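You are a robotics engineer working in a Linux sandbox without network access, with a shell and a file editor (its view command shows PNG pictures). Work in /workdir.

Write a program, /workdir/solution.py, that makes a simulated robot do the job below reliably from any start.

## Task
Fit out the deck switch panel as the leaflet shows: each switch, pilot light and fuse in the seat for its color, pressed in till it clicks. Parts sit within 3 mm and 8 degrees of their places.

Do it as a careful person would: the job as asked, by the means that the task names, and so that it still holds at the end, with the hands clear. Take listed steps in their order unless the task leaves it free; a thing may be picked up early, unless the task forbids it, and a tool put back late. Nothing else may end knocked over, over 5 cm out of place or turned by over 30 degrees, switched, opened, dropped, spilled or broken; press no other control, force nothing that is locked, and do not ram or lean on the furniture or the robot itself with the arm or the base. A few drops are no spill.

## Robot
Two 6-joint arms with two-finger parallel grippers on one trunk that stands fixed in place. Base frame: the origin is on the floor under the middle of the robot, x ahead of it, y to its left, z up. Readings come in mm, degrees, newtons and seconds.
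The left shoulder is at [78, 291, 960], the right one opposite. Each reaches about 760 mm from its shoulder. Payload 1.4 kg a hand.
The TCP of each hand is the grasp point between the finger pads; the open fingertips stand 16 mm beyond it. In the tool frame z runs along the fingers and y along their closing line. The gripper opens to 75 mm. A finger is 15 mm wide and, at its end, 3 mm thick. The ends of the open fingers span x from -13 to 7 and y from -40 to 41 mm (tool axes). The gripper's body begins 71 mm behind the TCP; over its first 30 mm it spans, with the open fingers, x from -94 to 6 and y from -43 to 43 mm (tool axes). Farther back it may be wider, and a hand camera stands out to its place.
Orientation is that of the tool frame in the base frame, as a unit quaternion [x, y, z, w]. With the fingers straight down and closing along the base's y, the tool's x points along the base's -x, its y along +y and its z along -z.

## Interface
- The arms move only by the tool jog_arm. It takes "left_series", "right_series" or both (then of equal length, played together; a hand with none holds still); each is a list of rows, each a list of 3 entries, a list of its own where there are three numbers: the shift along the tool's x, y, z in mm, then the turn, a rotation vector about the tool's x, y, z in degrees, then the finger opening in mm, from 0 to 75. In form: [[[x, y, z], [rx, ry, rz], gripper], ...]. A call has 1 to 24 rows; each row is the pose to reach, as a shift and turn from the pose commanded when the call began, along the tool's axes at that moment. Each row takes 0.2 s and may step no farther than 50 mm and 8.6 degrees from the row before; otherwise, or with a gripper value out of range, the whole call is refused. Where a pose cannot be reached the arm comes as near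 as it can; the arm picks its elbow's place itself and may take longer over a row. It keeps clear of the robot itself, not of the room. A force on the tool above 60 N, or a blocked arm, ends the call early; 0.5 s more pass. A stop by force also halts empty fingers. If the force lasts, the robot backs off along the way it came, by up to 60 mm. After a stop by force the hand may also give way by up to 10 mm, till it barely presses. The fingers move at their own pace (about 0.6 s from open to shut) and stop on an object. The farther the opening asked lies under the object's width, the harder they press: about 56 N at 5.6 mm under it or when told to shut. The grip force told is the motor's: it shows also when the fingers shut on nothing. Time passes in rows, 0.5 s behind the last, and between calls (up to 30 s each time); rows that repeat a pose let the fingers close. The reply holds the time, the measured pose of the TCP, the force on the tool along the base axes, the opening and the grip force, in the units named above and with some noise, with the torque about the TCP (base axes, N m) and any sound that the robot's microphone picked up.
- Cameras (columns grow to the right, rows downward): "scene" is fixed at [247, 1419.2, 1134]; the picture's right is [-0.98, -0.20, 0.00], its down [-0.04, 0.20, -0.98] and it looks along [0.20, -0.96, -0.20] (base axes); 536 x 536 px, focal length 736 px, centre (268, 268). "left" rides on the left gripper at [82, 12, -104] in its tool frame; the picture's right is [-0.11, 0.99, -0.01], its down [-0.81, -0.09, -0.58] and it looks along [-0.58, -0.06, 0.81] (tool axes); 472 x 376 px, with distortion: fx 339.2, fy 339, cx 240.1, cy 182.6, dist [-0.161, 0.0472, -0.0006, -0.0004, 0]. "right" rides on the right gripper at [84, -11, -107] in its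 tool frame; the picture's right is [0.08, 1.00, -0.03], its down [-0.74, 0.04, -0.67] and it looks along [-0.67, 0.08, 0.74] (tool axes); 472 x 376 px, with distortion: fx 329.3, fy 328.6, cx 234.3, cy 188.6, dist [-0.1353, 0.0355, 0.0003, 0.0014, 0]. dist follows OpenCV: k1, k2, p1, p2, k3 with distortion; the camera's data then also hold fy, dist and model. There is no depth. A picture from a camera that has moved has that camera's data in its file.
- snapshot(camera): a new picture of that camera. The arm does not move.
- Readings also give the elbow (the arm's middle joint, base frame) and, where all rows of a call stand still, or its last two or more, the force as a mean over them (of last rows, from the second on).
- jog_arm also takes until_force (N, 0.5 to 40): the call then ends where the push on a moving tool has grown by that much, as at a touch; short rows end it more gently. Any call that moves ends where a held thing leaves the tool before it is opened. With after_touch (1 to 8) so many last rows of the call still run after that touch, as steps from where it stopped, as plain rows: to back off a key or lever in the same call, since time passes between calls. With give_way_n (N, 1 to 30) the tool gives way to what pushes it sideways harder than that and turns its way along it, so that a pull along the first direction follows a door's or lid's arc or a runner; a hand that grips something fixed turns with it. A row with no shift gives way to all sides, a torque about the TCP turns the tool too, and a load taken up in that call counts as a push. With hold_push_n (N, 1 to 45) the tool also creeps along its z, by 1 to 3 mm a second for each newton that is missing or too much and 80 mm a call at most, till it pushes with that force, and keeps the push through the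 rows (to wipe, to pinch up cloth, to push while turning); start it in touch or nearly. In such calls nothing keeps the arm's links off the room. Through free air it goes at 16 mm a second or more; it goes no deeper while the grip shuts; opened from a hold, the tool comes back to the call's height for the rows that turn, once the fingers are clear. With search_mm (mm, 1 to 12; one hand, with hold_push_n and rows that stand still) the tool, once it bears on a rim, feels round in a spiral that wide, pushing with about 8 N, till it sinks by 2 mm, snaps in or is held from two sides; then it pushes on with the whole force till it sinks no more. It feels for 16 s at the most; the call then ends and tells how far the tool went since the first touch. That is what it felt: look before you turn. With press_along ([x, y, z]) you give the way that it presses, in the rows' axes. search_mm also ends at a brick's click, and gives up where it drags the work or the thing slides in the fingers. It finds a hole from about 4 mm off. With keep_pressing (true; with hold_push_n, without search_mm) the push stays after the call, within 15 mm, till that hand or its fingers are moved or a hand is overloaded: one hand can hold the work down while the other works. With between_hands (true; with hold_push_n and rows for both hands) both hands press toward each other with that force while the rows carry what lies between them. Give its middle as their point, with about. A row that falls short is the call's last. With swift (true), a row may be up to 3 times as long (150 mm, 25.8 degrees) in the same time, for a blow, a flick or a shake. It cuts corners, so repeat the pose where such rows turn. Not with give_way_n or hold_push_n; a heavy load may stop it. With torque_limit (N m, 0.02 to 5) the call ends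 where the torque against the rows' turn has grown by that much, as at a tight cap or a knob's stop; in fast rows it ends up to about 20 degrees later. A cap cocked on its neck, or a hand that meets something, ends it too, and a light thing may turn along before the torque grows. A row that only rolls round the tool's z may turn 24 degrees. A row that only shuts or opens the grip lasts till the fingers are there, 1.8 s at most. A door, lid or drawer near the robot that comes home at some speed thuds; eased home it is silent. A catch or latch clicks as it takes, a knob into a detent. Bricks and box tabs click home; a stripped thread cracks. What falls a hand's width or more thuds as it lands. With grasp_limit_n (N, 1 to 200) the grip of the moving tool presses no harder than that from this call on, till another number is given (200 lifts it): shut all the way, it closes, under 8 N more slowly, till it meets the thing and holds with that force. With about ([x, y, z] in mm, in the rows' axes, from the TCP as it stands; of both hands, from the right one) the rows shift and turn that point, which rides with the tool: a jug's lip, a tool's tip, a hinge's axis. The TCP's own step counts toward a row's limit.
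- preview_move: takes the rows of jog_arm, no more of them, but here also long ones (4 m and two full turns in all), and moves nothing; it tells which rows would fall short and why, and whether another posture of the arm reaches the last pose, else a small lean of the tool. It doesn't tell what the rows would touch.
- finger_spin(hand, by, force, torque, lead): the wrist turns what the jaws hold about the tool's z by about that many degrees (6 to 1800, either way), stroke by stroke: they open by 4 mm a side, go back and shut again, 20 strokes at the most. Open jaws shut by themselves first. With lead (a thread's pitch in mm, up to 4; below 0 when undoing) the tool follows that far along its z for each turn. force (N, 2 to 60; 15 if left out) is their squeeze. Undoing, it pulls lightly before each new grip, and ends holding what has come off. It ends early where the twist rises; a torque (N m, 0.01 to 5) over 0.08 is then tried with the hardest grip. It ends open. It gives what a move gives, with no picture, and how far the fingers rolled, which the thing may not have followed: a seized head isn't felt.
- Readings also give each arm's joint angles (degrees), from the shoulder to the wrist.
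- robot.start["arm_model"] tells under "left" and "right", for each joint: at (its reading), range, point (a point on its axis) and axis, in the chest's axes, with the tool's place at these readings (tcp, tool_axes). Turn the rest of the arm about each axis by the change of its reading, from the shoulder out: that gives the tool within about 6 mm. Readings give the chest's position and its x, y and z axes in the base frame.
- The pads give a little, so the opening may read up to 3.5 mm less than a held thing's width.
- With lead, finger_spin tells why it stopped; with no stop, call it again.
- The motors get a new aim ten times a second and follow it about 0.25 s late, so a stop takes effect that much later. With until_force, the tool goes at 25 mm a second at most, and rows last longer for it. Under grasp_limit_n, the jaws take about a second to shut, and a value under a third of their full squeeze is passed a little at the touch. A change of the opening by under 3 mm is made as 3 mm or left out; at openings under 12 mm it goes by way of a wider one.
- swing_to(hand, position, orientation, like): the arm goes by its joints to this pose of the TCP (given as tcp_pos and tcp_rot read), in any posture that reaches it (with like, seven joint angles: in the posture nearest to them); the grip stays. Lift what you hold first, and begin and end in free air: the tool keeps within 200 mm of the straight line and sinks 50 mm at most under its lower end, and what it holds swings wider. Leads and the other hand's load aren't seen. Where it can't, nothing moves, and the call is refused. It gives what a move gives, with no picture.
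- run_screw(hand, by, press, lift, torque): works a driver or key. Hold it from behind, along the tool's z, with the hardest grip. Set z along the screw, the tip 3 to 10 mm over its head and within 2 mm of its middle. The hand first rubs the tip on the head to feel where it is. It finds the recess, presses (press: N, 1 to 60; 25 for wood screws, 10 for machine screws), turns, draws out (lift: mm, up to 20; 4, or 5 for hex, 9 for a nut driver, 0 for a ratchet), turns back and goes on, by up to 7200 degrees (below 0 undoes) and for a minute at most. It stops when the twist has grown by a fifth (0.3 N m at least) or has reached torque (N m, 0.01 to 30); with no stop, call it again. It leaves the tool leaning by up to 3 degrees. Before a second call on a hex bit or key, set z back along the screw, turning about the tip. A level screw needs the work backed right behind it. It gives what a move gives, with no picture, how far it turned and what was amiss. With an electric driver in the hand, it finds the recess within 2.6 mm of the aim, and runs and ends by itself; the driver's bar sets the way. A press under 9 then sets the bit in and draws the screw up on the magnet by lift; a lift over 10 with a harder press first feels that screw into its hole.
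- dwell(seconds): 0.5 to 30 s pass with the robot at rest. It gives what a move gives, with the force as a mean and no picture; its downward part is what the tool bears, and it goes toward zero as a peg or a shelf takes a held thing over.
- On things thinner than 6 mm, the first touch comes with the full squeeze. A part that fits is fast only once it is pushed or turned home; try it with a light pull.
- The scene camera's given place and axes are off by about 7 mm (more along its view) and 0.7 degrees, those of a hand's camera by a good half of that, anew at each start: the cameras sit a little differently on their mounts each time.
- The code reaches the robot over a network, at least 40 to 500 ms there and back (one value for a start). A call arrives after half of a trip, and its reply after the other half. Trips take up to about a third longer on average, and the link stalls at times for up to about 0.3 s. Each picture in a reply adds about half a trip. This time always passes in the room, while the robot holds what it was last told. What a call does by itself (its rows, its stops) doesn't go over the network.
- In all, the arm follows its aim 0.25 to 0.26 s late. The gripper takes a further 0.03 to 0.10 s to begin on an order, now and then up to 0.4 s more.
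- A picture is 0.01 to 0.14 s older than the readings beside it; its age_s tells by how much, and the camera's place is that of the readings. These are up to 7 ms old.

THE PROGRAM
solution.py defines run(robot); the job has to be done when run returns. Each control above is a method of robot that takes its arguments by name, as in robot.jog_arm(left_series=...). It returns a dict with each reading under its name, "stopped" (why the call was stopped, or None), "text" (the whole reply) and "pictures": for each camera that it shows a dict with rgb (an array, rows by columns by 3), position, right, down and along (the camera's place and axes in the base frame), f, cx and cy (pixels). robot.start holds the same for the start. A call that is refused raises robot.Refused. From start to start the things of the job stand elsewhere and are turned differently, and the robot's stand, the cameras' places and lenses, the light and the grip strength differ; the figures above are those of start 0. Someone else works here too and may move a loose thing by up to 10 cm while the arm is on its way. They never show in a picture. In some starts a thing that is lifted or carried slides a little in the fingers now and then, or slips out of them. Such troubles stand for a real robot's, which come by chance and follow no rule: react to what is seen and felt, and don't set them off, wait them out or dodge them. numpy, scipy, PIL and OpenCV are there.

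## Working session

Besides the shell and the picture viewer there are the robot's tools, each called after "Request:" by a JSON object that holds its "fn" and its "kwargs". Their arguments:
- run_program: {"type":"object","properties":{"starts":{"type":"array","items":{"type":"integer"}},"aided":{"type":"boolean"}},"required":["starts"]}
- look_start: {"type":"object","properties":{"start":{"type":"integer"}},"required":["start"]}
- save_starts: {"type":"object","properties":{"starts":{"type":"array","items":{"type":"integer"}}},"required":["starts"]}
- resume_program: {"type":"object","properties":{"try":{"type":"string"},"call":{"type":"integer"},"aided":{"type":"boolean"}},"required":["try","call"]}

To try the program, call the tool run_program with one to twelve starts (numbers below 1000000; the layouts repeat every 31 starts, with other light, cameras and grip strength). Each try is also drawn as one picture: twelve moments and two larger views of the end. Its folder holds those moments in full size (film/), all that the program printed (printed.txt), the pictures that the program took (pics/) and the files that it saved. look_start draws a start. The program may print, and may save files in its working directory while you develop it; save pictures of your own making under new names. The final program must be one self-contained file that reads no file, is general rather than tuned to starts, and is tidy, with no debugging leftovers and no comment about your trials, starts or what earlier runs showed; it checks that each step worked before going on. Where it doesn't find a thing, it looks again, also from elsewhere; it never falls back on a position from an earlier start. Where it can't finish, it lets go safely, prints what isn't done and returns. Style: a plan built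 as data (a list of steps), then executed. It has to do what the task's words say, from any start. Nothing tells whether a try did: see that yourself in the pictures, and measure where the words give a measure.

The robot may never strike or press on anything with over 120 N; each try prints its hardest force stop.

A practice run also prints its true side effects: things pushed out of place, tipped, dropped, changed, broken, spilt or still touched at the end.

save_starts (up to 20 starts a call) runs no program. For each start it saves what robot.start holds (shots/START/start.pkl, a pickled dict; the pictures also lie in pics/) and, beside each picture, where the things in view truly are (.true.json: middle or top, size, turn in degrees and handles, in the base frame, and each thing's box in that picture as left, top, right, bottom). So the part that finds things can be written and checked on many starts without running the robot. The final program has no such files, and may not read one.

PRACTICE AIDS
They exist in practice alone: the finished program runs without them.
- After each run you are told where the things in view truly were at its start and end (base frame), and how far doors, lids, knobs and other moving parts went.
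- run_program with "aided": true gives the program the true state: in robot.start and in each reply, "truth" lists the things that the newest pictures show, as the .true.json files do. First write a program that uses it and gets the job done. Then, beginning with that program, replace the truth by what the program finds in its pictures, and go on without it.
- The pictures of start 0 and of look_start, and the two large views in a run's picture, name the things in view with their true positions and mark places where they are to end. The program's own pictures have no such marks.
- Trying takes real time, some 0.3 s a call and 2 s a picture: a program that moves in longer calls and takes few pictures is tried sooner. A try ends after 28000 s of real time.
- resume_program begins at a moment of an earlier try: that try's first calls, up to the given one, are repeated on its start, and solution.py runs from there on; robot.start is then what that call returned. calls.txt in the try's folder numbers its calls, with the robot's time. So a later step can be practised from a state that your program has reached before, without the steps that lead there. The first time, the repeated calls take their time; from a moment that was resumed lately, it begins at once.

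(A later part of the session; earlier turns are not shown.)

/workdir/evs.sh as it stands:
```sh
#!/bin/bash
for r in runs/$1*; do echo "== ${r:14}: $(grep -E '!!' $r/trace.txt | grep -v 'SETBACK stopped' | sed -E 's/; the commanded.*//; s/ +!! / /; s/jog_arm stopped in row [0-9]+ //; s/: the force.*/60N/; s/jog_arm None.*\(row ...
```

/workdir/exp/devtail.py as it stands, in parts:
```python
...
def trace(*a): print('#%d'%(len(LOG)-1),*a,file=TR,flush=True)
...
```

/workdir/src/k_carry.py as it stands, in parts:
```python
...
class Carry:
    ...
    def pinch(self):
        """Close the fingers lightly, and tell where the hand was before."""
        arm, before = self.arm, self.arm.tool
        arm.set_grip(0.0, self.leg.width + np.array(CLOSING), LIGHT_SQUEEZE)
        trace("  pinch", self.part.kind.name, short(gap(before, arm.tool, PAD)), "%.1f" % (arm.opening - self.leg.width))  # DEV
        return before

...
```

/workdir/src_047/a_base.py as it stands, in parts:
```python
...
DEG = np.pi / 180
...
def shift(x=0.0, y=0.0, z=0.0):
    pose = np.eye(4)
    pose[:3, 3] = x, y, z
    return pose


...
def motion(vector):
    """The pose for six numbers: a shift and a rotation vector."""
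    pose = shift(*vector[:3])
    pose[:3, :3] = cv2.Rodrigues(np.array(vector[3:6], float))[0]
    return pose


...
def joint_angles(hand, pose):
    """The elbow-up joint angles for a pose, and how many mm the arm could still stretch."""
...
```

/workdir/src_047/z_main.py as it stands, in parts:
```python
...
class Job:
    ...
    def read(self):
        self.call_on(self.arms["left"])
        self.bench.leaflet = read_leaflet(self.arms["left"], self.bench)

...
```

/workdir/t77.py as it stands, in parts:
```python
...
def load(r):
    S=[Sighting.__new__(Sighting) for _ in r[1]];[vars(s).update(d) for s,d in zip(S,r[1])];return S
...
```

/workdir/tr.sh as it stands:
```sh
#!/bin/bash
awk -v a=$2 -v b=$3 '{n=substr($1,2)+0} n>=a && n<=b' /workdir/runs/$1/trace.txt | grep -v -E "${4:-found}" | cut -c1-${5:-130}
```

Request:
{"fn": "run_program", "kwargs": {"starts": [183,193,188,153,164,165,167,173,184,190,177,172]}}

```text
start 183: the program ran to its end; ended at 1654 s after 961 calls; force stops 0; side effects: none; picture: runs/050_start183/film.png
truly, at the start (base frame, mm): rocker switch middle [380.0, 192.0, 748.0], turned 92.0 degrees; pilot light middle [514.0, -409.0, 750.0], turned 51.0 degrees; fuse middle [592.0, -389.0, 755.0], turned -73.0 degrees; rocker switch middle [619.0, 356.0, 748.0], turned 98.0 degrees; pilot light middle [437.0, -346.0, 750.0], turned 128.0 degrees; fuse middle [552.0, -233.0, 755.0], turned -75.0 degrees; rocker switch middle [398.0, 279.0, 748.0], turned 132.0 degrees; pilot light middle [457.0, -424.0, 750.0], turned -69.0 degrees; fuse middle [609.0, -218.0, 755.0], turned -75.0 degrees; rocker switch middle [499.0, 421.0, 748.0], turned 73.0 degrees; pilot light middle [474.0, -253.0, 750.0], turned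 -80.0 degrees; fuse middle [572.0, -311.0, 755.0], turned -75.0 degrees; rocker switch middle [398.0, 342.0, 748.0], turned -75.0 degrees; pilot light middle [417.0, -268.0, 750.0], turned -49.0 degrees; fuse middle [629.0, -296.0, 755.0], turned 105.0 degrees; rocker switch middle [512.0, 281.0, 748.0], turned -90.0 degrees
truly, at the end (base frame, mm): rocker switch middle [519.0, 157.0, 777.0], turned 86.0 degrees; pilot light middle [560.0, 53.0, 778.0], turned 117.0 degrees; fuse middle [611.0, 151.0, 788.0], turned -94.0 degrees; rocker switch middle [515.0, 107.0, 777.0], turned 86.0 degrees; pilot light middle [553.0, -47.0, 778.0], turned 164.0 degrees; fuse middle [607.0, 100.0, 789.0], turned -94.0 degrees; rocker switch middle [504.0, -44.0, 777.0], turned 86.0 degrees; pilot light middle [568.0, 154.0, 778.0], turned -13.0 degrees; fuse middle [603.0, 50.0, 788.0], turned -94.0 degrees; rocker switch middle [500.0, -94.0, 777.0], turned 86.0 degrees; pilot light middle [557.0, 3.0, 778.0], turned -64.0 degrees; fuse middle [599.0, -1.0, 789.0], turned -94.0 degrees; rocker switch middle [511.0, 57.0, 777.0], turned -94.0 degrees; pilot light middle [564.0, 103.0, 778.0], turned 2.0 degrees; fuse middle [596.0, -51.0, 788.0], turned 86.0 degrees; rocker switch middle [507.0, 7.0, 777.0], turned -94.0 degrees
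real 1482 s cpu 73

start 193: the program ran to its end; ended at 1714 s after 924 calls; force stops 0; side effects: none; picture: runs/050_start193/film.png
truly, at the start (base frame, mm): rocker switch middle [407.0, 316.0, 757.0], turned -147.0 degrees; pilot light middle [357.0, -355.0, 759.0], turned -37.0 degrees; fuse middle [536.0, -207.0, 763.0], turned 91.0 degrees; rocker switch middle [589.0, 249.0, 757.0], turned 103.0 degrees; pilot light middle [356.0, -209.0, 759.0], turned 71.0 degrees; fuse middle [484.0, -354.0, 763.0], turned -89.0 degrees; rocker switch middle [474.0, 407.0, 757.0], turned -116.0 degrees; pilot light middle [410.0, -282.0, 759.0], turned 37.0 degrees; fuse middle [537.0, -281.0, 763.0], turned -89.0 degrees; rocker switch middle [379.0, 231.0, 757.0], turned -67.0 degrees; pilot light middle [356.0, -282.0, 759.0], turned 167.0 degrees; fuse middle [483.0, -281.0, 763.0], turned -89.0 degrees; rocker switch middle [497.0, 248.0, 757.0], turned -61.0 degrees; pilot light middle [409.0, -209.0, 759.0], turned -171.0 degrees; fuse middle [482.0, -208.0, 763.0], turned 91.0 degrees; rocker switch middle [609.0, 334.0, 757.0], turned 82.0 degrees
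truly, at the end (base frame, mm): rocker switch middle [516.0, 105.0, 783.0], turned -96.0 degrees; pilot light middle [556.0, 55.0, 785.0], turned 26.0 degrees; fuse middle [604.0, 141.0, 794.0], turned 84.0 degrees; rocker switch middle [521.0, 151.0, 783.0], turned 84.0 degrees; pilot light middle [561.0, 100.0, 785.0], turned 100.0 degrees; fuse middle [600.0, 96.0, 794.0], turned -96.0 degrees; rocker switch middle [501.0, -31.0, 783.0], turned -96.0 degrees; pilot light middle [566.0, 146.0, 785.0], turned 67.0 degrees; fuse middle [595.0, 50.0, 794.0], turned -96.0 degrees; rocker switch middle [506.0, 14.0, 783.0], turned -96.0 degrees; pilot light middle [551.0, 9.0, 785.0], turned -155.0 degrees; fuse middle [590.0, 5.0, 794.0], turned -96.0 degrees; rocker switch middle [511.0, 60.0, 783.0], turned -96.0 degrees; pilot light middle [546.0, -36.0, 785.0], turned -161.0 degrees; fuse middle [585.0, -40.0, 794.0], turned 84.0 degrees; rocker switch middle [497.0, -77.0, 783.0], turned 84.0 degrees
real 1498 s cpu 62

start 188: the program ran to its end; ended at 2114 s after 1055 calls; force stops 0; side effects: none; picture: runs/050_start188/film.png
truly, at the start (base frame, mm): rocker switch middle [415.0, 288.0, 762.0], turned -64.0 degrees; pilot light middle [456.0, -217.0, 764.0], turned 17.0 degrees; fuse middle [574.0, -133.0, 768.0], turned 96.0 degrees; rocker switch middle [340.0, 400.0, 762.0], turned 132.0 degrees; pilot light middle [402.0, -223.0, 764.0], turned -10.0 degrees; fuse middle [521.0, -138.0, 768.0], turned -84.0 degrees; rocker switch middle [499.0, 516.0, 762.0], turned 62.0 degrees; pilot light middle [410.0, -295.0, 764.0], turned -64.0 degrees; fuse middle [588.0, -277.0, 768.0], turned 96.0 degrees; rocker switch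 middle [444.0, 453.0, 762.0], turned -106.0 degrees; pilot light middle [395.0, -150.0, 764.0], turned -97.0 degrees; fuse middle [528.0, -210.0, 768.0], turned 96.0 degrees; rocker switch middle [553.0, 434.0, 762.0], turned -75.0 degrees; pilot light middle [463.0, -290.0, 764.0], turned -125.0 degrees; fuse middle [581.0, -205.0, 768.0], turned -84.0 degrees; rocker switch middle [487.0, 291.0, 762.0], turned -116.0 degrees
truly, at the end (base frame, mm): rocker switch middle [518.0, 167.0, 788.0], turned -85.0 degrees; pilot light middle [558.0, 217.0, 790.0], turned 52.0 degrees; fuse middle [597.0, 220.0, 799.0], turned 95.0 degrees; rocker switch middle [514.0, 213.0, 788.0], turned 95.0 degrees; pilot light middle [562.0, 171.0, 790.0], turned 39.0 degrees; fuse middle [601.0, 174.0, 799.0], turned -85.0 degrees; rocker switch middle [529.0, 31.0, 788.0], turned 95.0 degrees; pilot light middle [566.0, 126.0, 790.0], turned -16.0 degrees; fuse middle [605.0, 129.0, 799.0], turned 95.0 degrees; rocker switch middle [533.0, -14.0, 788.0], turned -85.0 degrees; pilot light middle [570.0, 80.0, 790.0], turned -52.0 degrees; fuse middle [608.0, 83.0, 799.0], turned 95.0 degrees; rocker switch middle [522.0, 122.0, 788.0], turned -85.0 degrees; pilot light middle [573.0, 35.0, 790.0], turned -82.0 degrees; fuse middle [616.0, -8.0, 799.0], turned -85.0 degrees; rocker switch middle [525.0, 77.0, 788.0], turned -85.0 degrees
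real 1811 s cpu 75

start 153: the program ran to its end; ended at 2171 s after 1097 calls; force stops 0; side effects: none; picture: runs/050_start153/film.png
truly, at the start (base frame, mm): rocker switch middle [522.0, 371.0, 755.0], turned 50.0 degrees; pilot light middle [435.0, -336.0, 757.0], turned 48.0 degrees; fuse middle [617.0, -226.0, 762.0], turned -81.0 degrees; rocker switch middle [455.0, 446.0, 755.0], turned -99.0 degrees; pilot light middle [493.0, -327.0, 757.0], turned -165.0 degrees; fuse middle [605.0, -147.0, 762.0], turned -82.0 degrees; rocker switch middle [387.0, 464.0, 755.0], turned -70.0 degrees; pilot light middle [410.0, -178.0, 757.0], turned 161.0 degrees; fuse middle [547.0, -156.0, 762.0], turned 99.0 degrees; rocker switch middle [640.0, 360.0, 755.0], turned 78.0 degrees; pilot light middle [422.0, -257.0, 757.0], turned -6.0 degrees; fuse middle [572.0, -314.0, 762.0], turned 99.0 degrees; rocker switch middle [374.0, 354.0, 755.0], turned -78.0 degrees; pilot light middle [480.0, -248.0, 757.0], turned -174.0 degrees; fuse middle [559.0, -235.0, 762.0], turned 99.0 degrees; rocker switch middle [592.0, 430.0, 755.0], turned -131.0 degrees
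truly, at the end (base frame, mm): rocker switch middle [515.0, 193.0, 784.0], turned 94.0 degrees; pilot light middle [567.0, 146.0, 785.0], turned 87.0 degrees; fuse middle [603.0, 249.0, 795.0], turned -86.0 degrees; rocker switch middle [511.0, 243.0, 784.0], turned -87.0 degrees; pilot light middle [573.0, 46.0, 785.0], turned -131.0 degrees; fuse middle [606.0, 199.0, 795.0], turned -86.0 degrees; rocker switch middle [524.0, 43.0, 784.0], turned -86.0 degrees; pilot light middle [560.0, 246.0, 785.0], turned -142.0 degrees; fuse middle [609.0, 149.0, 795.0], turned 94.0 degrees; rocker switch middle [521.0, 93.0, 784.0], turned 94.0 degrees; pilot light middle [576.0, -4.0, 785.0], turned 39.0 degrees; fuse middle [612.0, 99.0, 795.0], turned 94.0 degrees; rocker switch middle [518.0, 143.0, 784.0], turned -86.0 degrees; pilot light middle [564.0, 196.0, 785.0], turned -135.0 degrees; fuse middle [615.0, 49.0, 795.0], turned 94.0 degrees; rocker switch middle [527.0, -7.0, 784.0], turned -86.0 degrees
real 1842 s cpu 92

start 164: the program ran to its end; ended at 2246 s after 1088 calls; force stops 0; side effects: none; picture: runs/050_start164/film.png
truly, at the start (base frame, mm): rocker switch middle [671.0, 309.0, 749.0], turned -57.0 degrees; pilot light middle [397.0, -254.0, 751.0], turned 73.0 degrees; fuse middle [582.0, -253.0, 755.0], turned 90.0 degrees; rocker switch middle [365.0, 314.0, 749.0], turned -78.0 degrees; pilot light middle [397.0, -329.0, 751.0], turned 37.0 degrees; fuse middle [527.0, -328.0, 755.0], turned -90.0 degrees; rocker switch middle [342.0, 441.0, 749.0], turned -125.0 degrees; pilot light middle [452.0, -329.0, 751.0], turned 76.0 degrees; fuse middle [527.0, -178.0, 755.0], turned -90.0 degrees; rocker switch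 middle [583.0, 391.0, 749.0], turned 91.0 degrees; pilot light middle [452.0, -253.0, 751.0], turned 131.0 degrees; fuse middle [582.0, -328.0, 755.0], turned 90.0 degrees; rocker switch middle [473.0, 329.0, 749.0], turned -54.0 degrees; pilot light middle [451.0, -178.0, 751.0], turned -63.0 degrees; fuse middle [527.0, -253.0, 755.0], turned -93.0 degrees; rocker switch middle [534.0, 488.0, 749.0], turned 115.0 degrees
truly, at the end (base frame, mm): rocker switch middle [515.0, 175.0, 776.0], turned -85.0 degrees; pilot light middle [557.0, 226.0, 778.0], turned 124.0 degrees; fuse middle [597.0, 229.0, 787.0], turned 95.0 degrees; rocker switch middle [511.0, 222.0, 776.0], turned -85.0 degrees; pilot light middle [574.0, 38.0, 778.0], turned 64.0 degrees; fuse middle [601.0, 183.0, 787.0], turned -85.0 degrees; rocker switch middle [528.0, 34.0, 776.0], turned -85.0 degrees; pilot light middle [565.0, 132.0, 778.0], turned 112.0 degrees; fuse middle [605.0, 135.0, 787.0], turned -85.0 degrees; rocker switch middle [532.0, -13.0, 776.0], turned 95.0 degrees; pilot light middle [578.0, -9.0, 778.0], turned 165.0 degrees; fuse middle [610.0, 88.0, 787.0], turned 95.0 degrees; rocker switch middle [519.0, 128.0, 776.0], turned -85.0 degrees; pilot light middle [561.0, 179.0, 778.0], turned -11.0 degrees; fuse middle [618.0, -6.0, 787.0], turned -85.0 degrees; rocker switch middle [524.0, 81.0, 776.0], turned 95.0 degrees
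real 1925 s cpu 117

start 165: the program ran to its end; ended at 1714 s after 902 calls; force stops 0; side effects: none; picture: runs/050_start165/film.png
truly, at the start (base frame, mm): rocker switch middle [533.0, 271.0, 750.0], turned -121.0 degrees; pilot light middle [382.0, -357.0, 752.0], turned -65.0 degrees; fuse middle [532.0, -242.0, 756.0], turned -102.0 degrees; rocker switch middle [458.0, 357.0, 750.0], turned -72.0 degrees; pilot light middle [331.0, -347.0, 752.0], turned 55.0 degrees; fuse middle [504.0, -382.0, 756.0], turned -101.0 degrees; rocker switch middle [595.0, 398.0, 750.0], turned -130.0 degrees; pilot light middle [359.0, -207.0, 752.0], turned -176.0 degrees; fuse middle [481.0, -231.0, 756.0], turned 79.0 degrees; rocker switch middle [410.0, 189.0, 750.0], turned -115.0 degrees; pilot light middle [345.0, -277.0, 752.0], turned 99.0 degrees; fuse middle [453.0, -371.0, 756.0], turned -101.0 degrees; rocker switch middle [627.0, 197.0, 750.0], turned -98.0 degrees; pilot light middle [397.0, -287.0, 752.0], turned -175.0 degrees; fuse middle [467.0, -301.0, 756.0], turned 79.0 degrees; rocker switch middle [632.0, 259.0, 750.0], turned -100.0 degrees
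truly, at the end (base frame, mm): rocker switch middle [547.0, 80.0, 776.0], turned -96.0 degrees; pilot light middle [586.0, 31.0, 778.0], turned -21.0 degrees; fuse middle [633.0, 116.0, 786.0], turned -96.0 degrees; rocker switch middle [552.0, 125.0, 776.0], turned -96.0 degrees; pilot light middle [576.0, -58.0, 778.0], turned 84.0 degrees; fuse middle [629.0, 71.0, 787.0], turned -96.0 degrees; rocker switch middle [533.0, -54.0, 776.0], turned -96.0 degrees; pilot light middle [596.0, 120.0, 778.0], turned -136.0 degrees; fuse middle [624.0, 26.0, 786.0], turned 84.0 degrees; rocker switch middle [537.0, -9.0, 776.0], turned -96.0 degrees; pilot light middle [581.0, -14.0, 778.0], turned 123.0 degrees; fuse middle [619.0, -18.0, 786.0], turned -96.0 degrees; rocker switch middle [542.0, 35.0, 776.0], turned -96.0 degrees; pilot light middle [591.0, 75.0, 778.0], turned -128.0 degrees; fuse middle [614.0, -62.0, 786.0], turned 84.0 degrees; rocker switch middle [528.0, -98.0, 776.0], turned -96.0 degrees
real 1492 s cpu 72

start 167: the program ran to its end; ended at 1859 s after 1011 calls; force stops 0; side effects: none; picture: runs/050_start167/film.png
truly, at the start (base frame, mm): rocker switch middle [532.0, 456.0, 761.0], turned -44.0 degrees; pilot light middle [520.0, -205.0, 763.0], turned 133.0 degrees; fuse middle [601.0, -210.0, 768.0], turned 86.0 degrees; pilot light middle [467.0, -119.0, 763.0], turned -168.0 degrees; fuse middle [666.0, -134.0, 768.0], turned -94.0 degrees; rocker switch middle [460.0, 364.0, 761.0], turned -121.0 degrees; pilot light middle [526.0, -124.0, 763.0], turned 146.0 degrees; fuse middle [655.0, -296.0, 768.0], turned -94.0 degrees; rocker switch middle [328.0, 336.0, 761.0], turned -75.0 degrees; pilot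 light middle [515.0, -285.0, 763.0], turned -73.0 degrees; fuse middle [607.0, -130.0, 768.0], turned -94.0 degrees; rocker switch middle [390.0, 217.0, 761.0], turned -43.0 degrees; pilot light middle [461.0, -200.0, 763.0], turned -133.0 degrees; fuse middle [661.0, -215.0, 768.0], turned 86.0 degrees; rocker switch middle [603.0, 482.0, 761.0], turned -88.0 degrees; pilot light middle [455.0, -281.0, 763.0], turned -161.0 degrees
truly, at the end (base frame, mm): rocker switch middle [494.0, 197.0, 790.0], turned -83.0 degrees; pilot light middle [549.0, 153.0, 792.0], turned 144.0 degrees; fuse middle [581.0, 259.0, 802.0], turned 97.0 degrees; rocker switch middle [488.0, 248.0, 790.0], turned -83.0 degrees; pilot light middle [543.0, 203.0, 792.0], turned -131.0 degrees; fuse middle [586.0, 209.0, 802.0], turned -83.0 degrees; rocker switch middle [500.0, 147.0, 790.0], turned -83.0 degrees; pilot light middle [538.0, 254.0, 792.0], turned -176.0 degrees; fuse middle [592.0, 158.0, 802.0], turned -83.0 degrees; rocker switch middle [506.0, 97.0, 790.0], turned -83.0 degrees; pilot light middle [567.0, 2.0, 792.0], turned -37.0 degrees; fuse middle [598.0, 108.0, 802.0], turned -83.0 degrees; rocker switch middle [512.0, 46.0, 790.0], turned -83.0 degrees; pilot light middle [561.0, 52.0, 792.0], turned -114.0 degrees; fuse middle [610.0, 7.0, 802.0], turned 97.0 degrees; rocker switch middle [518.0, -4.0, 790.0], turned -83.0 degrees
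real 1587 s cpu 61

start 173: the program ran to its end; ended at 1921 s after 979 calls; force stops 0; side effects: none; picture: runs/050_start173/film.png
truly, at the start (base frame, mm): rocker switch middle [473.0, 264.0, 761.0], turned -83.0 degrees; pilot light middle [382.0, -242.0, 763.0], turned 39.0 degrees; fuse middle [500.0, -402.0, 768.0], turned -94.0 degrees; rocker switch middle [504.0, 434.0, 761.0], turned -116.0 degrees; pilot light middle [370.0, -392.0, 763.0], turned -130.0 degrees; fuse middle [511.0, -252.0, 768.0], turned -94.0 degrees; rocker switch middle [538.0, 376.0, 761.0], turned 101.0 degrees; pilot light middle [376.0, -317.0, 763.0], turned 121.0 degrees; fuse middle [505.0, -327.0, 768.0], turned -96.0 degrees; rocker switch middle [629.0, 418.0, 761.0], turned 65.0 degrees; pilot light middle [436.0, -246.0, 763.0], turned -25.0 degrees; fuse middle [560.0, -331.0, 768.0], turned -94.0 degrees; rocker switch middle [565.0, 295.0, 761.0], turned 77.0 degrees; pilot light middle [425.0, -396.0, 763.0], turned -163.0 degrees; fuse middle [554.0, -406.0, 768.0], turned -94.0 degrees; rocker switch middle [375.0, 211.0, 761.0], turned 58.0 degrees
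truly, at the end (base frame, mm): rocker switch middle [542.0, 162.0, 788.0], turned -94.0 degrees; pilot light middle [588.0, 159.0, 790.0], turned 79.0 degrees; fuse middle [628.0, 156.0, 799.0], turned -94.0 degrees; rocker switch middle [539.0, 115.0, 788.0], turned -93.0 degrees; pilot light middle [576.0, -29.0, 790.0], turned -89.0 degrees; fuse middle [625.0, 110.0, 799.0], turned -94.0 degrees; rocker switch middle [536.0, 68.0, 788.0], turned 86.0 degrees; pilot light middle [582.0, 65.0, 790.0], turned 165.0 degrees; fuse middle [622.0, 63.0, 799.0], turned -94.0 degrees; rocker switch middle [527.0, -73.0, 788.0], turned 87.0 degrees; pilot light middle [573.0, -76.0, 790.0], turned -14.0 degrees; fuse middle [619.0, 16.0, 799.0], turned -94.0 degrees; rocker switch middle [530.0, -26.0, 788.0], turned 87.0 degrees; pilot light middle [585.0, 112.0, 790.0], turned -109.0 degrees; fuse middle [616.0, -31.0, 799.0], turned -94.0 degrees; rocker switch middle [533.0, 21.0, 788.0], turned 87.0 degrees
real 1641 s cpu 67

start 184: the program ran to its end; ended at 1948 s after 987 calls; force stops 0; side effects: none; picture: runs/050_start184/film.png
truly, at the start (base frame, mm): rocker switch middle [522.0, 371.0, 755.0], turned 50.0 degrees; fuse middle [617.0, -226.0, 762.0], turned -81.0 degrees; rocker switch middle [455.0, 446.0, 755.0], turned -99.0 degrees; fuse middle [605.0, -147.0, 762.0], turned -82.0 degrees; rocker switch middle [387.0, 464.0, 755.0], turned -70.0 degrees; pilot light middle [410.0, -178.0, 757.0], turned 161.0 degrees; fuse middle [547.0, -156.0, 762.0], turned 99.0 degrees; rocker switch middle [640.0, 360.0, 755.0], turned 78.0 degrees; pilot light middle [422.0, -257.0, 757.0], turned -6.0 degrees; fuse middle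 [572.0, -314.0, 762.0], turned 99.0 degrees; rocker switch middle [374.0, 354.0, 755.0], turned -78.0 degrees; pilot light middle [480.0, -248.0, 757.0], turned -174.0 degrees; fuse middle [559.0, -235.0, 762.0], turned 99.0 degrees; rocker switch middle [592.0, 430.0, 755.0], turned -131.0 degrees; pilot light middle [468.0, -169.0, 757.0], turned 22.0 degrees; fuse middle [630.0, -305.0, 762.0], turned 99.0 degrees
truly, at the end (base frame, mm): rocker switch middle [515.0, 193.0, 784.0], turned 94.0 degrees; pilot light middle [567.0, 146.0, 785.0], turned 108.0 degrees; fuse middle [603.0, 249.0, 795.0], turned -86.0 degrees; rocker switch middle [511.0, 243.0, 784.0], turned -87.0 degrees; pilot light middle [573.0, 46.0, 785.0], turned -140.0 degrees; fuse middle [606.0, 199.0, 795.0], turned -86.0 degrees; rocker switch middle [524.0, 43.0, 784.0], turned -87.0 degrees; pilot light middle [560.0, 246.0, 785.0], turned -148.0 degrees; fuse middle [609.0, 149.0, 795.0], turned 93.0 degrees; rocker switch middle [521.0, 93.0, 784.0], turned 93.0 degrees; pilot light middle [576.0, -4.0, 785.0], turned 39.0 degrees; fuse middle [612.0, 99.0, 795.0], turned 94.0 degrees; rocker switch middle [518.0, 143.0, 784.0], turned -87.0 degrees; pilot light middle [564.0, 196.0, 785.0], turned -129.0 degrees; fuse middle [615.0, 48.0, 795.0], turned 94.0 degrees; rocker switch middle [527.0, -7.0, 784.0], turned -87.0 degrees
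real 1662 s cpu 63

start 190: the program ran to its end; ended at 1689 s after 988 calls; force stops 0; side effects: none; picture: runs/050_start190/film.png
truly, at the start (base frame, mm): rocker switch middle [669.0, 288.0, 760.0], turned 76.0 degrees; pilot light middle [450.0, -181.0, 763.0], turned -13.0 degrees; fuse middle [572.0, -247.0, 767.0], turned -115.0 degrees; rocker switch middle [412.0, 264.0, 760.0], turned -145.0 degrees; pilot light middle [374.0, -321.0, 763.0], turned 10.0 degrees; fuse middle [585.0, -345.0, 767.0], turned 61.0 degrees; rocker switch middle [456.0, 387.0, 760.0], turned 66.0 degrees; pilot light middle [464.0, -279.0, 763.0], turned 61.0 degrees; fuse middle [623.0, -275.0, 767.0], turned 65.0 degrees; rocker switch middle [475.0, 446.0, 760.0], turned 94.0 degrees; pilot light middle [412.0, -251.0, 763.0], turned -114.0 degrees; fuse middle [495.0, -387.0, 767.0], turned -119.0 degrees; rocker switch middle [622.0, 362.0, 760.0], turned 74.0 degrees; pilot light middle [502.0, -209.0, 763.0], turned 38.0 degrees; fuse middle [534.0, -317.0, 767.0], turned 65.0 degrees; rocker switch middle [599.0, 469.0, 760.0], turned -81.0 degrees
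truly, at the end (base frame, mm): rocker switch middle [541.0, 117.0, 789.0], turned 85.0 degrees; pilot light middle [593.0, 163.0, 791.0], turned 15.0 degrees; fuse middle [636.0, 159.0, 801.0], turned -95.0 degrees; pilot light middle [577.0, -36.0, 791.0], turned 45.0 degrees; fuse middle [632.0, 109.0, 801.0], turned 85.0 degrees; rocker switch middle [536.0, 68.0, 789.0], turned 85.0 degrees; pilot light middle [585.0, 63.0, 791.0], turned 91.0 degrees; fuse middle [627.0, 60.0, 801.0], turned 85.0 degrees; rocker switch middle [532.0, 18.0, 789.0], turned 85.0 degrees; pilot light middle [581.0, 14.0, 791.0], turned -113.0 degrees; fuse middle [623.0, 10.0, 801.0], turned -95.0 degrees; rocker switch middle [528.0, -32.0, 789.0], turned 85.0 degrees; pilot light middle [589.0, 113.0, 791.0], turned 54.0 degrees; fuse middle [615.0, -89.0, 801.0], turned 85.0 degrees; rocker switch middle [524.0, -82.0, 789.0], turned -95.0 degrees; pilot light middle [572.0, -86.0, 791.0], turned -58.0 degrees
real 1495 s cpu 67

start 177: the program ran to its end; ended at 1919 s after 936 calls; force stops 0; side effects: none; picture: runs/050_start177/film.png
truly, at the start (base frame, mm): rocker switch middle [349.0, 197.0, 754.0], turned 97.0 degrees; pilot light middle [443.0, -253.0, 756.0], turned 88.0 degrees; fuse middle [630.0, -260.0, 760.0], turned 92.0 degrees; rocker switch middle [343.0, 389.0, 754.0], turned -108.0 degrees; pilot light middle [440.0, -328.0, 756.0], turned -122.0 degrees; fuse middle [632.0, -184.0, 760.0], turned 88.0 degrees; rocker switch middle [571.0, 373.0, 754.0], turned 82.0 degrees; pilot light middle [446.0, -177.0, 756.0], turned 30.0 degrees; fuse middle [571.0, -333.0, 760.0], turned 84.0 degrees; rocker switch middle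 [642.0, 475.0, 754.0], turned -87.0 degrees; pilot light middle [496.0, -330.0, 756.0], turned -82.0 degrees; fuse middle [627.0, -335.0, 760.0], turned 88.0 degrees; rocker switch middle [336.0, 260.0, 754.0], turned -80.0 degrees; pilot light middle [501.0, -179.0, 756.0], turned -80.0 degrees; fuse middle [577.0, -182.0, 760.0], turned 88.0 degrees; rocker switch middle [482.0, 351.0, 754.0], turned -46.0 degrees
truly, at the end (base frame, mm): rocker switch middle [499.0, 131.0, 781.0], turned 91.0 degrees; pilot light middle [546.0, 84.0, 783.0], turned 135.0 degrees; fuse middle [586.0, 179.0, 792.0], turned 90.0 degrees; rocker switch middle [499.0, 178.0, 781.0], turned -90.0 degrees; pilot light middle [547.0, -11.0, 783.0], turned -90.0 degrees; fuse middle [586.0, 131.0, 792.0], turned 90.0 degrees; rocker switch middle [500.0, -11.0, 781.0], turned 90.0 degrees; pilot light middle [545.0, 178.0, 783.0], turned 70.0 degrees; fuse middle [586.0, 84.0, 792.0], turned 90.0 degrees; rocker switch middle [501.0, -59.0, 781.0], turned -90.0 degrees; pilot light middle [546.0, 36.0, 783.0], turned -52.0 degrees; fuse middle [587.0, 37.0, 792.0], turned 90.0 degrees; rocker switch middle [500.0, 83.0, 781.0], turned -90.0 degrees; pilot light middle [546.0, 131.0, 783.0], turned -40.0 degrees; fuse middle [587.0, -58.0, 792.0], turned 90.0 degrees; rocker switch middle [500.0, 36.0, 781.0], turned -90.0 degrees
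real 1646 s cpu 74

start 172: the program ran to its end; ended at 1546 s after 895 calls; force stops 0; side effects: none; picture: runs/050_start172/film.png
truly, at the start (base frame, mm): rocker switch middle [461.0, 361.0, 755.0], turned 83.0 degrees; pilot light middle [489.0, -291.0, 757.0], turned 98.0 degrees; fuse middle [523.0, -198.0, 761.0], turned 115.0 degrees; rocker switch middle [448.0, 455.0, 755.0], turned -127.0 degrees; pilot light middle [472.0, -376.0, 757.0], turned 77.0 degrees; fuse middle [570.0, -176.0, 761.0], turned 115.0 degrees; rocker switch middle [493.0, 258.0, 755.0], turned -107.0 degrees; pilot light middle [442.0, -312.0, 757.0], turned 143.0 degrees; fuse middle [599.0, -240.0, 761.0], turned 115.0 degrees; rocker switch middle [613.0, 336.0, 755.0], turned 49.0 degrees; pilot light middle [518.0, -354.0, 757.0], turned -155.0 degrees; fuse middle [553.0, -261.0, 761.0], turned 111.0 degrees; rocker switch middle [571.0, 407.0, 755.0], turned -116.0 degrees; pilot light middle [460.0, -227.0, 757.0], turned 69.0 degrees; fuse middle [582.0, -325.0, 761.0], turned 116.0 degrees; rocker switch middle [372.0, 411.0, 755.0], turned -76.0 degrees
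truly, at the end (base frame, mm): rocker switch middle [510.0, 179.0, 780.0], turned 91.0 degrees; pilot light middle [555.0, 92.0, 781.0], turned 134.0 degrees; fuse middle [591.0, 181.0, 790.0], turned 91.0 degrees; rocker switch middle [511.0, 135.0, 780.0], turned -89.0 degrees; pilot light middle [557.0, 4.0, 781.0], turned 134.0 degrees; fuse middle [591.0, 137.0, 790.0], turned 91.0 degrees; rocker switch middle [512.0, 91.0, 780.0], turned -89.0 degrees; pilot light middle [553.0, 180.0, 781.0], turned -179.0 degrees; fuse middle [592.0, 93.0, 790.0], turned 91.0 degrees; rocker switch middle [515.0, -40.0, 780.0], turned 91.0 degrees; pilot light middle [558.0, -40.0, 781.0], turned -125.0 degrees; fuse middle [593.0, 49.0, 790.0], turned 91.0 degrees; rocker switch middle [514.0, 4.0, 780.0], turned -89.0 degrees; pilot light middle [554.0, 136.0, 781.0], turned 100.0 degrees; fuse middle [594.0, 5.0, 790.0], turned 91.0 degrees; rocker switch middle [513.0, 48.0, 780.0], turned -89.0 degrees
real 1345 s cpu 62
```

```bash
cd /workdir && cp -r src src_050 && ./evs.sh 050 42 14; cat > t2.py <<'E'
import glob,re,sys,numpy as np,collections
P=collections.defaultdict(list);K=collections.defaultdict(list)
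for f in sorted(glob.glob(f'runs/{sys.argv[1]}*/trace.txt')):
    for l in open(f):
        m=re.match(r'#(\d+) +pinch (\w+) (.*)',l)
        if m: k=m[2];p=[float(x) for x in m[3].replace('|','').split()];P[k].append(p)
        m=re.match(r'#(\d+) +shut (.*)',l)
        if m: v=[float(x) for x in m[2].replace('|','').split()];K[k].append((round(float(np.linalg.norm(np.subtract(v[:3],p[:3]))),1),round(v[2],1),f[14:-10],m[1]))
for k,v in P.items():
    v=np.array(v);h,e=np.histogram(v[:,6],np.arange(-3,7.1,.3));print(k,{float(round(a,1)):int(c) for a,c in zip(e,h) if c},'pinch move',np.percentile(np.linalg.norm(v[:,:3],axis=1),[50,90,100]).round(1));print('  ',sorted(K[k])[-4:])
E
python t2.py 050
```

```text
== 153: #619 REGRIP|#661 REGRIP|#754 REGRIP|
== 164: #510 REGRIP|#554 (left hand): the held thing left the |#620 REGRIP|#663 REGRIP|#689 RIM|#703 RIM|#787 RIM|#800 RIM|#1006 the part is not where it was|
== 165: #352 RIM|#455 REGRIP|#686 the part is not where it was|
== 167: #570 REGRIP|
== 172: 
== 173: #225 RIM|#501 RIM|#701 RIM|
== 177: #702 the part is not where it was|
== 183: #451 RIM|#521 REGRIP|#809 the part is not where it was|
== 184: #699 REGRIP|
== 188: #510 REGRIP|#522 the fingers missed the part|#667 the arm cannot press so hard in this |
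== 190: #567 REGRIP|
== 193: 
fuse {-0.3: 17, -0.0: 96, 0.3: 3} pinch move [0.7 1.9 4.4]
   [(2.4, 5.5, '153', '270'), (2.6, 5.6, '173', '261'), (3.4, 4.5, '190', '254'), (4.1, 8.4, '184', '348')]
light {-1.2: 29, -0.9: 41, -0.6: 4, -0.0: 2, 0.6: 2, 0.9: 5, 1.2: 3} pinch move [0.6 2.1 7. ]
   [(2.6, 2.4, '188', '710'), (2.6, 5.4, '193', '529'), (4.0, 9.4, '188', '518'), (4.5, 5.9, '173', '537')]
switch {-0.6: 28, -0.3: 44, 0.3: 1} pinch move [0.5 1.3 1.9]
   [(0.7, 0.4, '172', '833'), (0.8, 0.1, '184', '956'), (0.8, 0.8, '165', '740'), (0.9, -0.3, '167', '790')]
```

```bash
cd /workdir && ./tr.sh 050_start188 495 530 found 150; echo; ./tr.sh 050_start188 640 672 'found|panel|part ' 150 | tail -22; cat > t.py <<'E'
import pickle,numpy as np,sys
for run,a,b in (('050_start188',506,519),('050_start173',533,538),('050_start184',344,349),('050_start193',525,530)):
    L=pickle.load(open(f'runs/{run}/log.pkl','rb'));print(run)
    for i in range(a,b):
        n,k,r=L[i]
        if n=='jog_arm':
            h=list(k)[0][:-7];R=k[h+'_series']
            print(i,h[0],len(R),np.round(R[-1][0],1),np.round(R[-1][1],1),k.get('grasp_limit_n'),r[h+'_tcp_pos'],r[h+'_contact_force'],r[h+'_gripper_width'],r[h+'_finger_force'],r[h+'_joint angles'])
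E
python t.py
```

```text
#499    part 1.81 1.8 -0.6 -0.1 | 0.0 0.0 9.8
#501    part 1.80 -0.0 -0.4 -0.2 | 0.0 0.0 -0.4
#503    part 1.68 -0.1 0.7 0.7 | 0.0 0.0 -0.0
#509    part 1.60 0.0 -0.1 0.4 | 0.0 0.0 0.2
#509   at part 5 0.1 -0.0 -0.9 | -0.2 -0.4 0.1
#510   pinch light 0.3 -0.3 -1.1 | -0.1 -0.1 -0.0 1.1
#510 !! REGRIP
#517   pinch light 2.5 -3.2 5.7 | -0.7 -0.6 0.1 -14.5
#518   shut 3.5 -4.3 9.4 | -0.9 -0.8 0.1 0.0
#522 !! SETBACK the fingers missed the part

#642   pinch light -0.1 -0.2 -0.3 | -0.1 0.0 -0.0 -0.8
#643   shut -0.1 -0.2 -0.3 | -0.0 0.0 -0.1 13.7
#646    held 1.54 w 13.7 -1.3 0.2 0.9 | 0.2 1.2 0.0
#651    held 1.44 w 13.7 -1.0 -0.8 0.9 | -0.7 1.0 0.0
#653    held 1.36 w 13.7 -1.2 -0.9 0.9 | -0.8 1.2 -0.0
#655   hover 0 2 -0.2 -0.3 16.7 | 0.1 -0.1 -0.3
#656    down 0.4 1.2 10.9 | 0.5 -0.5 0.1 [-1.8 -1.   1. ]
#657    push 3 (0.0, 5) 0.1 1.0 2.3 | 0.3 -0.3 0.2 [0.3 1.2 1. ] False
#658    push 3 (0.0, 5) 0.1 1.0 2.3 | 0.3 -0.3 0.2 [0.  0.3 1.6] False
#659    stroke 16 (0.0, 27) 0.7 1.2 -0.7 | 0.5 -0.5 0.1 [-1.8 -2.3  5. ] False
#660    stroke 22 (0.0, 38) 1.0 1.2 -0.0 | 0.6 -0.4 -0.1 [1.8 1.1 5. ] False
#661    stroke 28 (0.1, 43) 0.7 1.1 -0.2 | 0.8 -0.6 -0.1 [2.6 2.  4.1] False
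#662    stroke 33 (0.25, 43) 1.2 1.5 -0.2 | 0.4 -0.2 0.0 [0.7 0.6 5.7] False
#663    stroke 37 (0.35, 43) 1.2 1.2 -1.0 | -0.0 0.3 -0.1 [-3.2 -2.9  2.9] False
#664    push 0 (0.0, 0) 1.9 2.2 1.0 | 0.3 0.0 -0.1 [0.3 1.3 2.1] False
#667 !! SETBACK the arm cannot press so hard in this posture
#667 green light 3 [562.7 126.  791.7] [ 0.  0. 90.] l w15 lean24 seat3 c5
050_start188
506 l 2 [-2.5 -0.2 -1.5] [ 1.3  0.5 -0.6] None [452.4, -217.2, 788.4] [-0.4, -0.3, -0.6] 30.4 0.2 [55.1, 71.8, 0.0, 43.4, 22.0, 102.4, 13.5]
507 l 2 [-0.6  2.9  2.6] [-0.9 -0.8 -0.1] None [454.5, -217.9, 789.3] [0.6, -0.4, -0.4] 30.4 0.1 [55.0, 71.8, 0.0, 43.5, 21.5, 102.6, 13.5]
508 l 2 [ 4.6  0.3 -0.6] [ 0.1  1.1 -0.4] None [453.5, -216.7, 788.6] [1.0, -2.2, 0.1] 30.4 0.0 [55.0, 71.8, 0.0, 43.5, 21.9, 102.6, 13.8]
510 l 9 [-2.  -0.3  0.2] [ 0.1 -0.5  0.1] 10 [453.8, -216.9, 787.5] [-0.8, 1.2, -0.8] 15.6 6.5 [55.0, 71.8, 0.0, 43.7, 21.4, 102.6, 13.8]
511 l 5 [0.5 0.  1.1] [ 0.  -0.2 -0. ] 200 [454.0, -216.7, 787.4] [0.4, -0.6, -0.5] 30.4 0.1 [55.0, 71.8, 0.0, 43.7, 21.4, 102.6, 13.8]
512 l 2 [-4.4 -0.3 -4.2] [-0.1  0.3 -0.5] None [453.1, -216.1, 787.1] [0.5, 0.0, 0.2] 30.4 0.0 [55.0, 71.8, 0.0, 43.7, 21.8, 102.6, 14.2]
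513 l 2 [-0.4  0.6 -0.4] [ 0.  -0.   0.9] None [453.5, -215.4, 788.5] [-1.2, 2.2, 0.5] 30.4 0.1 [55.0, 71.8, 0.0, 43.3, 22.3, 102.6, 13.6]
514 l 2 [ 0.4 -0.4  0.4] [-0.  -0.  -0.8] None [453.3, -215.9, 789.0] [-0.8, 1.7, 0.7] 30.4 0.0 [55.0, 71.8, 0.0, 43.2, 22.4, 102.6, 14.0]
515 l 2 [-0.4  0.5 -0.4] [0.  0.  0.9] None [453.6, -215.8, 789.0] [1.4, -0.9, -0.2] 30.4 0.1 [54.9, 71.8, 0.0, 43.2, 22.4, 102.5, 13.6]
516 l 2 [-0.5 -0.1 -0.3] [ 0.1  0.  -0.2] None [453.4, -217.0, 791.4] [-0.5, 2.0, 0.0] 30.4 0.0 [55.0, 71.8, 0.0, 42.5, 22.9, 102.6, 13.6]
517 l 9 [ 2.7 -0.7  1.9] [-0. -0.  0.] 10 [456.4, -219.8, 797.0] [0.5, -1.5, 0.9] 0.0 29.3 [55.0, 71.8, 0.0, 41.8, 22.7, 102.7, 13.6]
518 l 5 [-6.7 -0.5 -1.2] [ 0.1 -0.9 -0.3] 200 [457.9, -220.4, 800.7] [-0.4, 0.2, 0.6] 0.0 29.4 [54.9, 71.9, 0.0, 40.9, 23.3, 102.8, 13.6]
050_start173
533 l 11 [20.3 -8.3 21.6] [-0.4  0.1 -0.3] None [370.1, -258.2, 803.2] [1.0, -0.3, 1.1] 31.4 0.1 [61.2, 69.2, 0.0, 43.4, 26.9, 91.7, 2.1]
536 l 9 [-10.    0.8  -7.2] [ 0.3 -1.   0.2] 10 [370.9, -257.7, 804.8] [-1.8, 2.1, -0.5] 14.3 10.0 [61.2, 69.1, 0.0, 43.3, 27.1, 91.8, 2.1]
537 l 5 [-1.   0.9 -1.2] [-0.1 -0.  -0.1] 200 [372.1, -258.5, 809.2] [-0.3, 1.6, 0.5] 13.4 59.2 [61.1, 69.1, 0.0, 42.4, 27.9, 91.8, 2.1]
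050_start184
344 l 2 [-5.9  1.6 -0.1] [-0.5 -0.8 -0.9] None [612.1, -8.5, 824.3] [-1.8, 0.9, 0.3] 47.0 0.2 [32.7, 64.5, 0.0, 49.3, 25.9, 111.1, 30.5]
345 l 2 [6.6 2.3 0.7] [-0.2  1.2  0.8] None [610.5, -7.3, 824.1] [-0.7, 0.6, 1.0] 47.0 0.0 [32.7, 64.5, 0.0, 49.1, 26.7, 111.1, 30.6]
347 l 9 [-2.1 -0.9 -0.4] [ 0.2 -0.3 -0.2] 10 [610.7, -7.2, 828.4] [-4.3, 1.8, -0.5] 30.7 9.4 [32.7, 64.4, 0.0, 48.1, 27.9, 111.1, 30.5]
348 l 5 [-3.1 -0.3 -3. ] [-0.1  0.1  0.1] 200 [611.1, -7.6, 832.5] [-2.1, 1.3, -0.3] 30.2 52.0 [32.7, 64.4, 0.0, 47.2, 28.8, 111.0, 30.5]
050_start193
525 l 2 [-1.1  3.2  0.6] [-1.  -0.3 -0.5] None [359.1, -201.0, 778.3] [-1.0, 0.7, 1.1] 30.4 0.0 [59.0, 66.5, 0.0, 49.6, 35.8, 91.4, 7.7]
526 l 2 [ 5.3 -0.8 -0.8] [ 0.2  1.3 -0.6] None [357.9, -198.4, 777.8] [-1.1, 0.2, 0.0] 30.4 0.1 [58.9, 66.5, 0.0, 49.6, 36.4, 91.3, 8.0]
528 l 9 [-2.8  0.4  0.2] [ 0.1 -0.6  0.2] 10 [358.3, -199.3, 780.6] [-1.2, 2.6, 0.5] 13.7 12.5 [58.9, 66.6, 0.0, 48.8, 37.1, 91.3, 8.0]
529 l 5 [-2.1 -0.4 -2. ] [ 0. -0.  0.] 200 [358.4, -199.4, 783.2] [-1.7, 2.4, -0.2] 13.1 58.1 [58.9, 66.6, 0.0, 48.1, 37.9, 91.3, 8.0]
```

```bash
cd /workdir && cat > t.py <<'E'
import pickle,numpy as np,sys,glob
exec(open('src/a_base.py').read())
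np.set_printoptions(precision=2,suppress=True,linewidth=200)
out=[]
for d in sorted(glob.glob('runs/050*')):
    L=pickle.load(open(d+'/log.pkl','rb'));aim={};hist={'left':[],'right':[]}
    for i,(n,k,r) in enumerate(L):
        if n=='swing_to':
            h=k['hand'];T=shift(*k['position']);T[:3,:3]=Rotation.from_quat(k['orientation']).as_matrix();aim[h]=T
        elif n=='jog_arm':
            h=list(k)[0][:-7];R=k[h+'_series'][-1]
            if h not in aim: continue
            aim[h]=aim[h]@motion(np.r_[R[0],np.array(R[1])*DEG])
        else: continue
        hist[h].append((joint_angles(h,aim[h])[0]/DEG,np.delete(r[h+'_joint angles'],2)))
        if k.get('grasp_limit_n')==10:
            (c00,q00),(c0,q0),(c1,q1)=hist[h][-3:]
            out.append((d[14:],i,h[0],q0[1],q0[2],(q0-q00)[2],(c0-q0)[2],(c1-q0)[2],(q1-q0)[2],(q0-q00)[1],(c0-q0)[1],(q1-q0)[1]))
pickle.dump(out,open('exp/pinch.pkl','wb'))
print('run i h  q2 q3 | elbow: lastmove, lead before, lead after, moved | shoulder lastmove lead moved')
for o in sorted(out,key=lambda o:o[8])[:16]: print(o[:3],np.array(o[3:]))
A=np.array([o[3:] for o in out])
for lo,hi in ((20,55),(55,80),(80,150)):
    for name,m in (('last up',A[:,2]<-.15),('still',abs(A[:,2])<=.15),('last down',A[:,2]>.15)):
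        s=A[m&(A[:,1]>lo)&(A[:,1]<=hi)]
        if len(s): print(lo,hi,name,len(s),'lead',np.percentile(s[:,3],[10,50,90]),'moved',np.percentile(s[:,5],[0,10,50,90,100]))
E
python t.py
```

```text
run i h  q2 q3 | elbow: lastmove, lead before, lead after, moved | shoulder lastmove lead moved
('184', 347, 'l') [64.5  49.1  -0.2   0.15 -0.05 -1.    0.   -0.16 -0.1 ]
('173', 176, 'l') [65.4  47.1  -0.2   0.14 -0.06 -0.9   0.   -0.18  0.  ]
('193', 528, 'l') [66.5  49.6   0.   -0.06 -0.03 -0.8   0.   -0.11  0.1 ]
('172', 189, 'l') [65.1  47.1  -0.5  -0.47 -0.03 -0.7   0.   -0.13  0.  ]
('177', 186, 'l') [64.1  49.5   0.8   0.44 -0.08 -0.7   0.   -0.16 -0.1 ]
('188', 517, 'l') [71.8  42.5  -0.7  -0.63 -0.01 -0.7   0.   -0.18  0.  ]
('153', 269, 'l') [65.4  47.4  -0.4  -0.73 -0.08 -0.7   0.   -0.19  0.  ]
('165', 457, 'l') [65.7  51.5  -0.4   0.36 -0.05 -0.6   0.   -0.16  0.  ]
('153', 754, 'l') [68.   47.9   1.6   0.46 -0.05 -0.5   0.2  -0.37 -0.2 ]
('164', 514, 'l') [74.6  39.3   0.6   0.07 -0.05 -0.5  -0.2   0.04  0.2 ]
('167', 451, 'l') [61.2  52.    0.2  -0.25 -0.03 -0.5  -0.1  -0.07  0.1 ]
('173', 260, 'l') [65.8  46.5   0.1   0.79 -0.03 -0.5   0.1  -0.3  -0.1 ]
('188', 594, 'l') [69.5  43.8   0.8   0.51 -0.06 -0.5  -0.1  -0.11  0.1 ]
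('167', 828, 'l') [51.1  75.7  -0.2   0.17 -0.03 -0.4  -0.1  -1.07  0.1 ]
('184', 266, 'l') [65.1  47.7   0.1   0.74 -0.03 -0.4   0.   -0.17  0.  ]
('164', 510, 'l') [74.5  40.4   0.8   0.06 -0.06 -0.4  -0.1  -0.05  0.1 ]
20 55 last up 17 lead [-0.75 -0.69  0.15] moved [-1.   -0.78 -0.1   0.16  0.6 ]
20 55 still 25 lead [-0.17 -0.03  0.75] moved [-0.8  -0.4   0.    0.36  0.6 ]
20 55 last down 30 lead [-0.09  0.45  0.64] moved [-0.7 -0.5 -0.1  0.1  0.5]
55 80 last up 4 lead [-0.63 -0.52 -0.04] moved [-0.4  -0.28  0.    0.14  0.2 ]
55 80 still 22 lead [-0.15 -0.03  0.04] moved [-0.2  -0.1   0.    0.09  0.2 ]
55 80 last down 9 lead [-0.36  0.51  0.78] moved [-0.2  -0.12  0.    0.2   0.2 ]
80 150 last up 2 lead [-0.68 -0.64 -0.59] moved [-0.2  -0.17 -0.05  0.07  0.1 ]
80 150 still 139 lead [-0.08 -0.04  0.02] moved [-0.2  0.   0.   0.   0.2]
80 150 last down 22 lead [0.12 0.23 0.53] moved [-0.2  0.   0.   0.   0.1]
```

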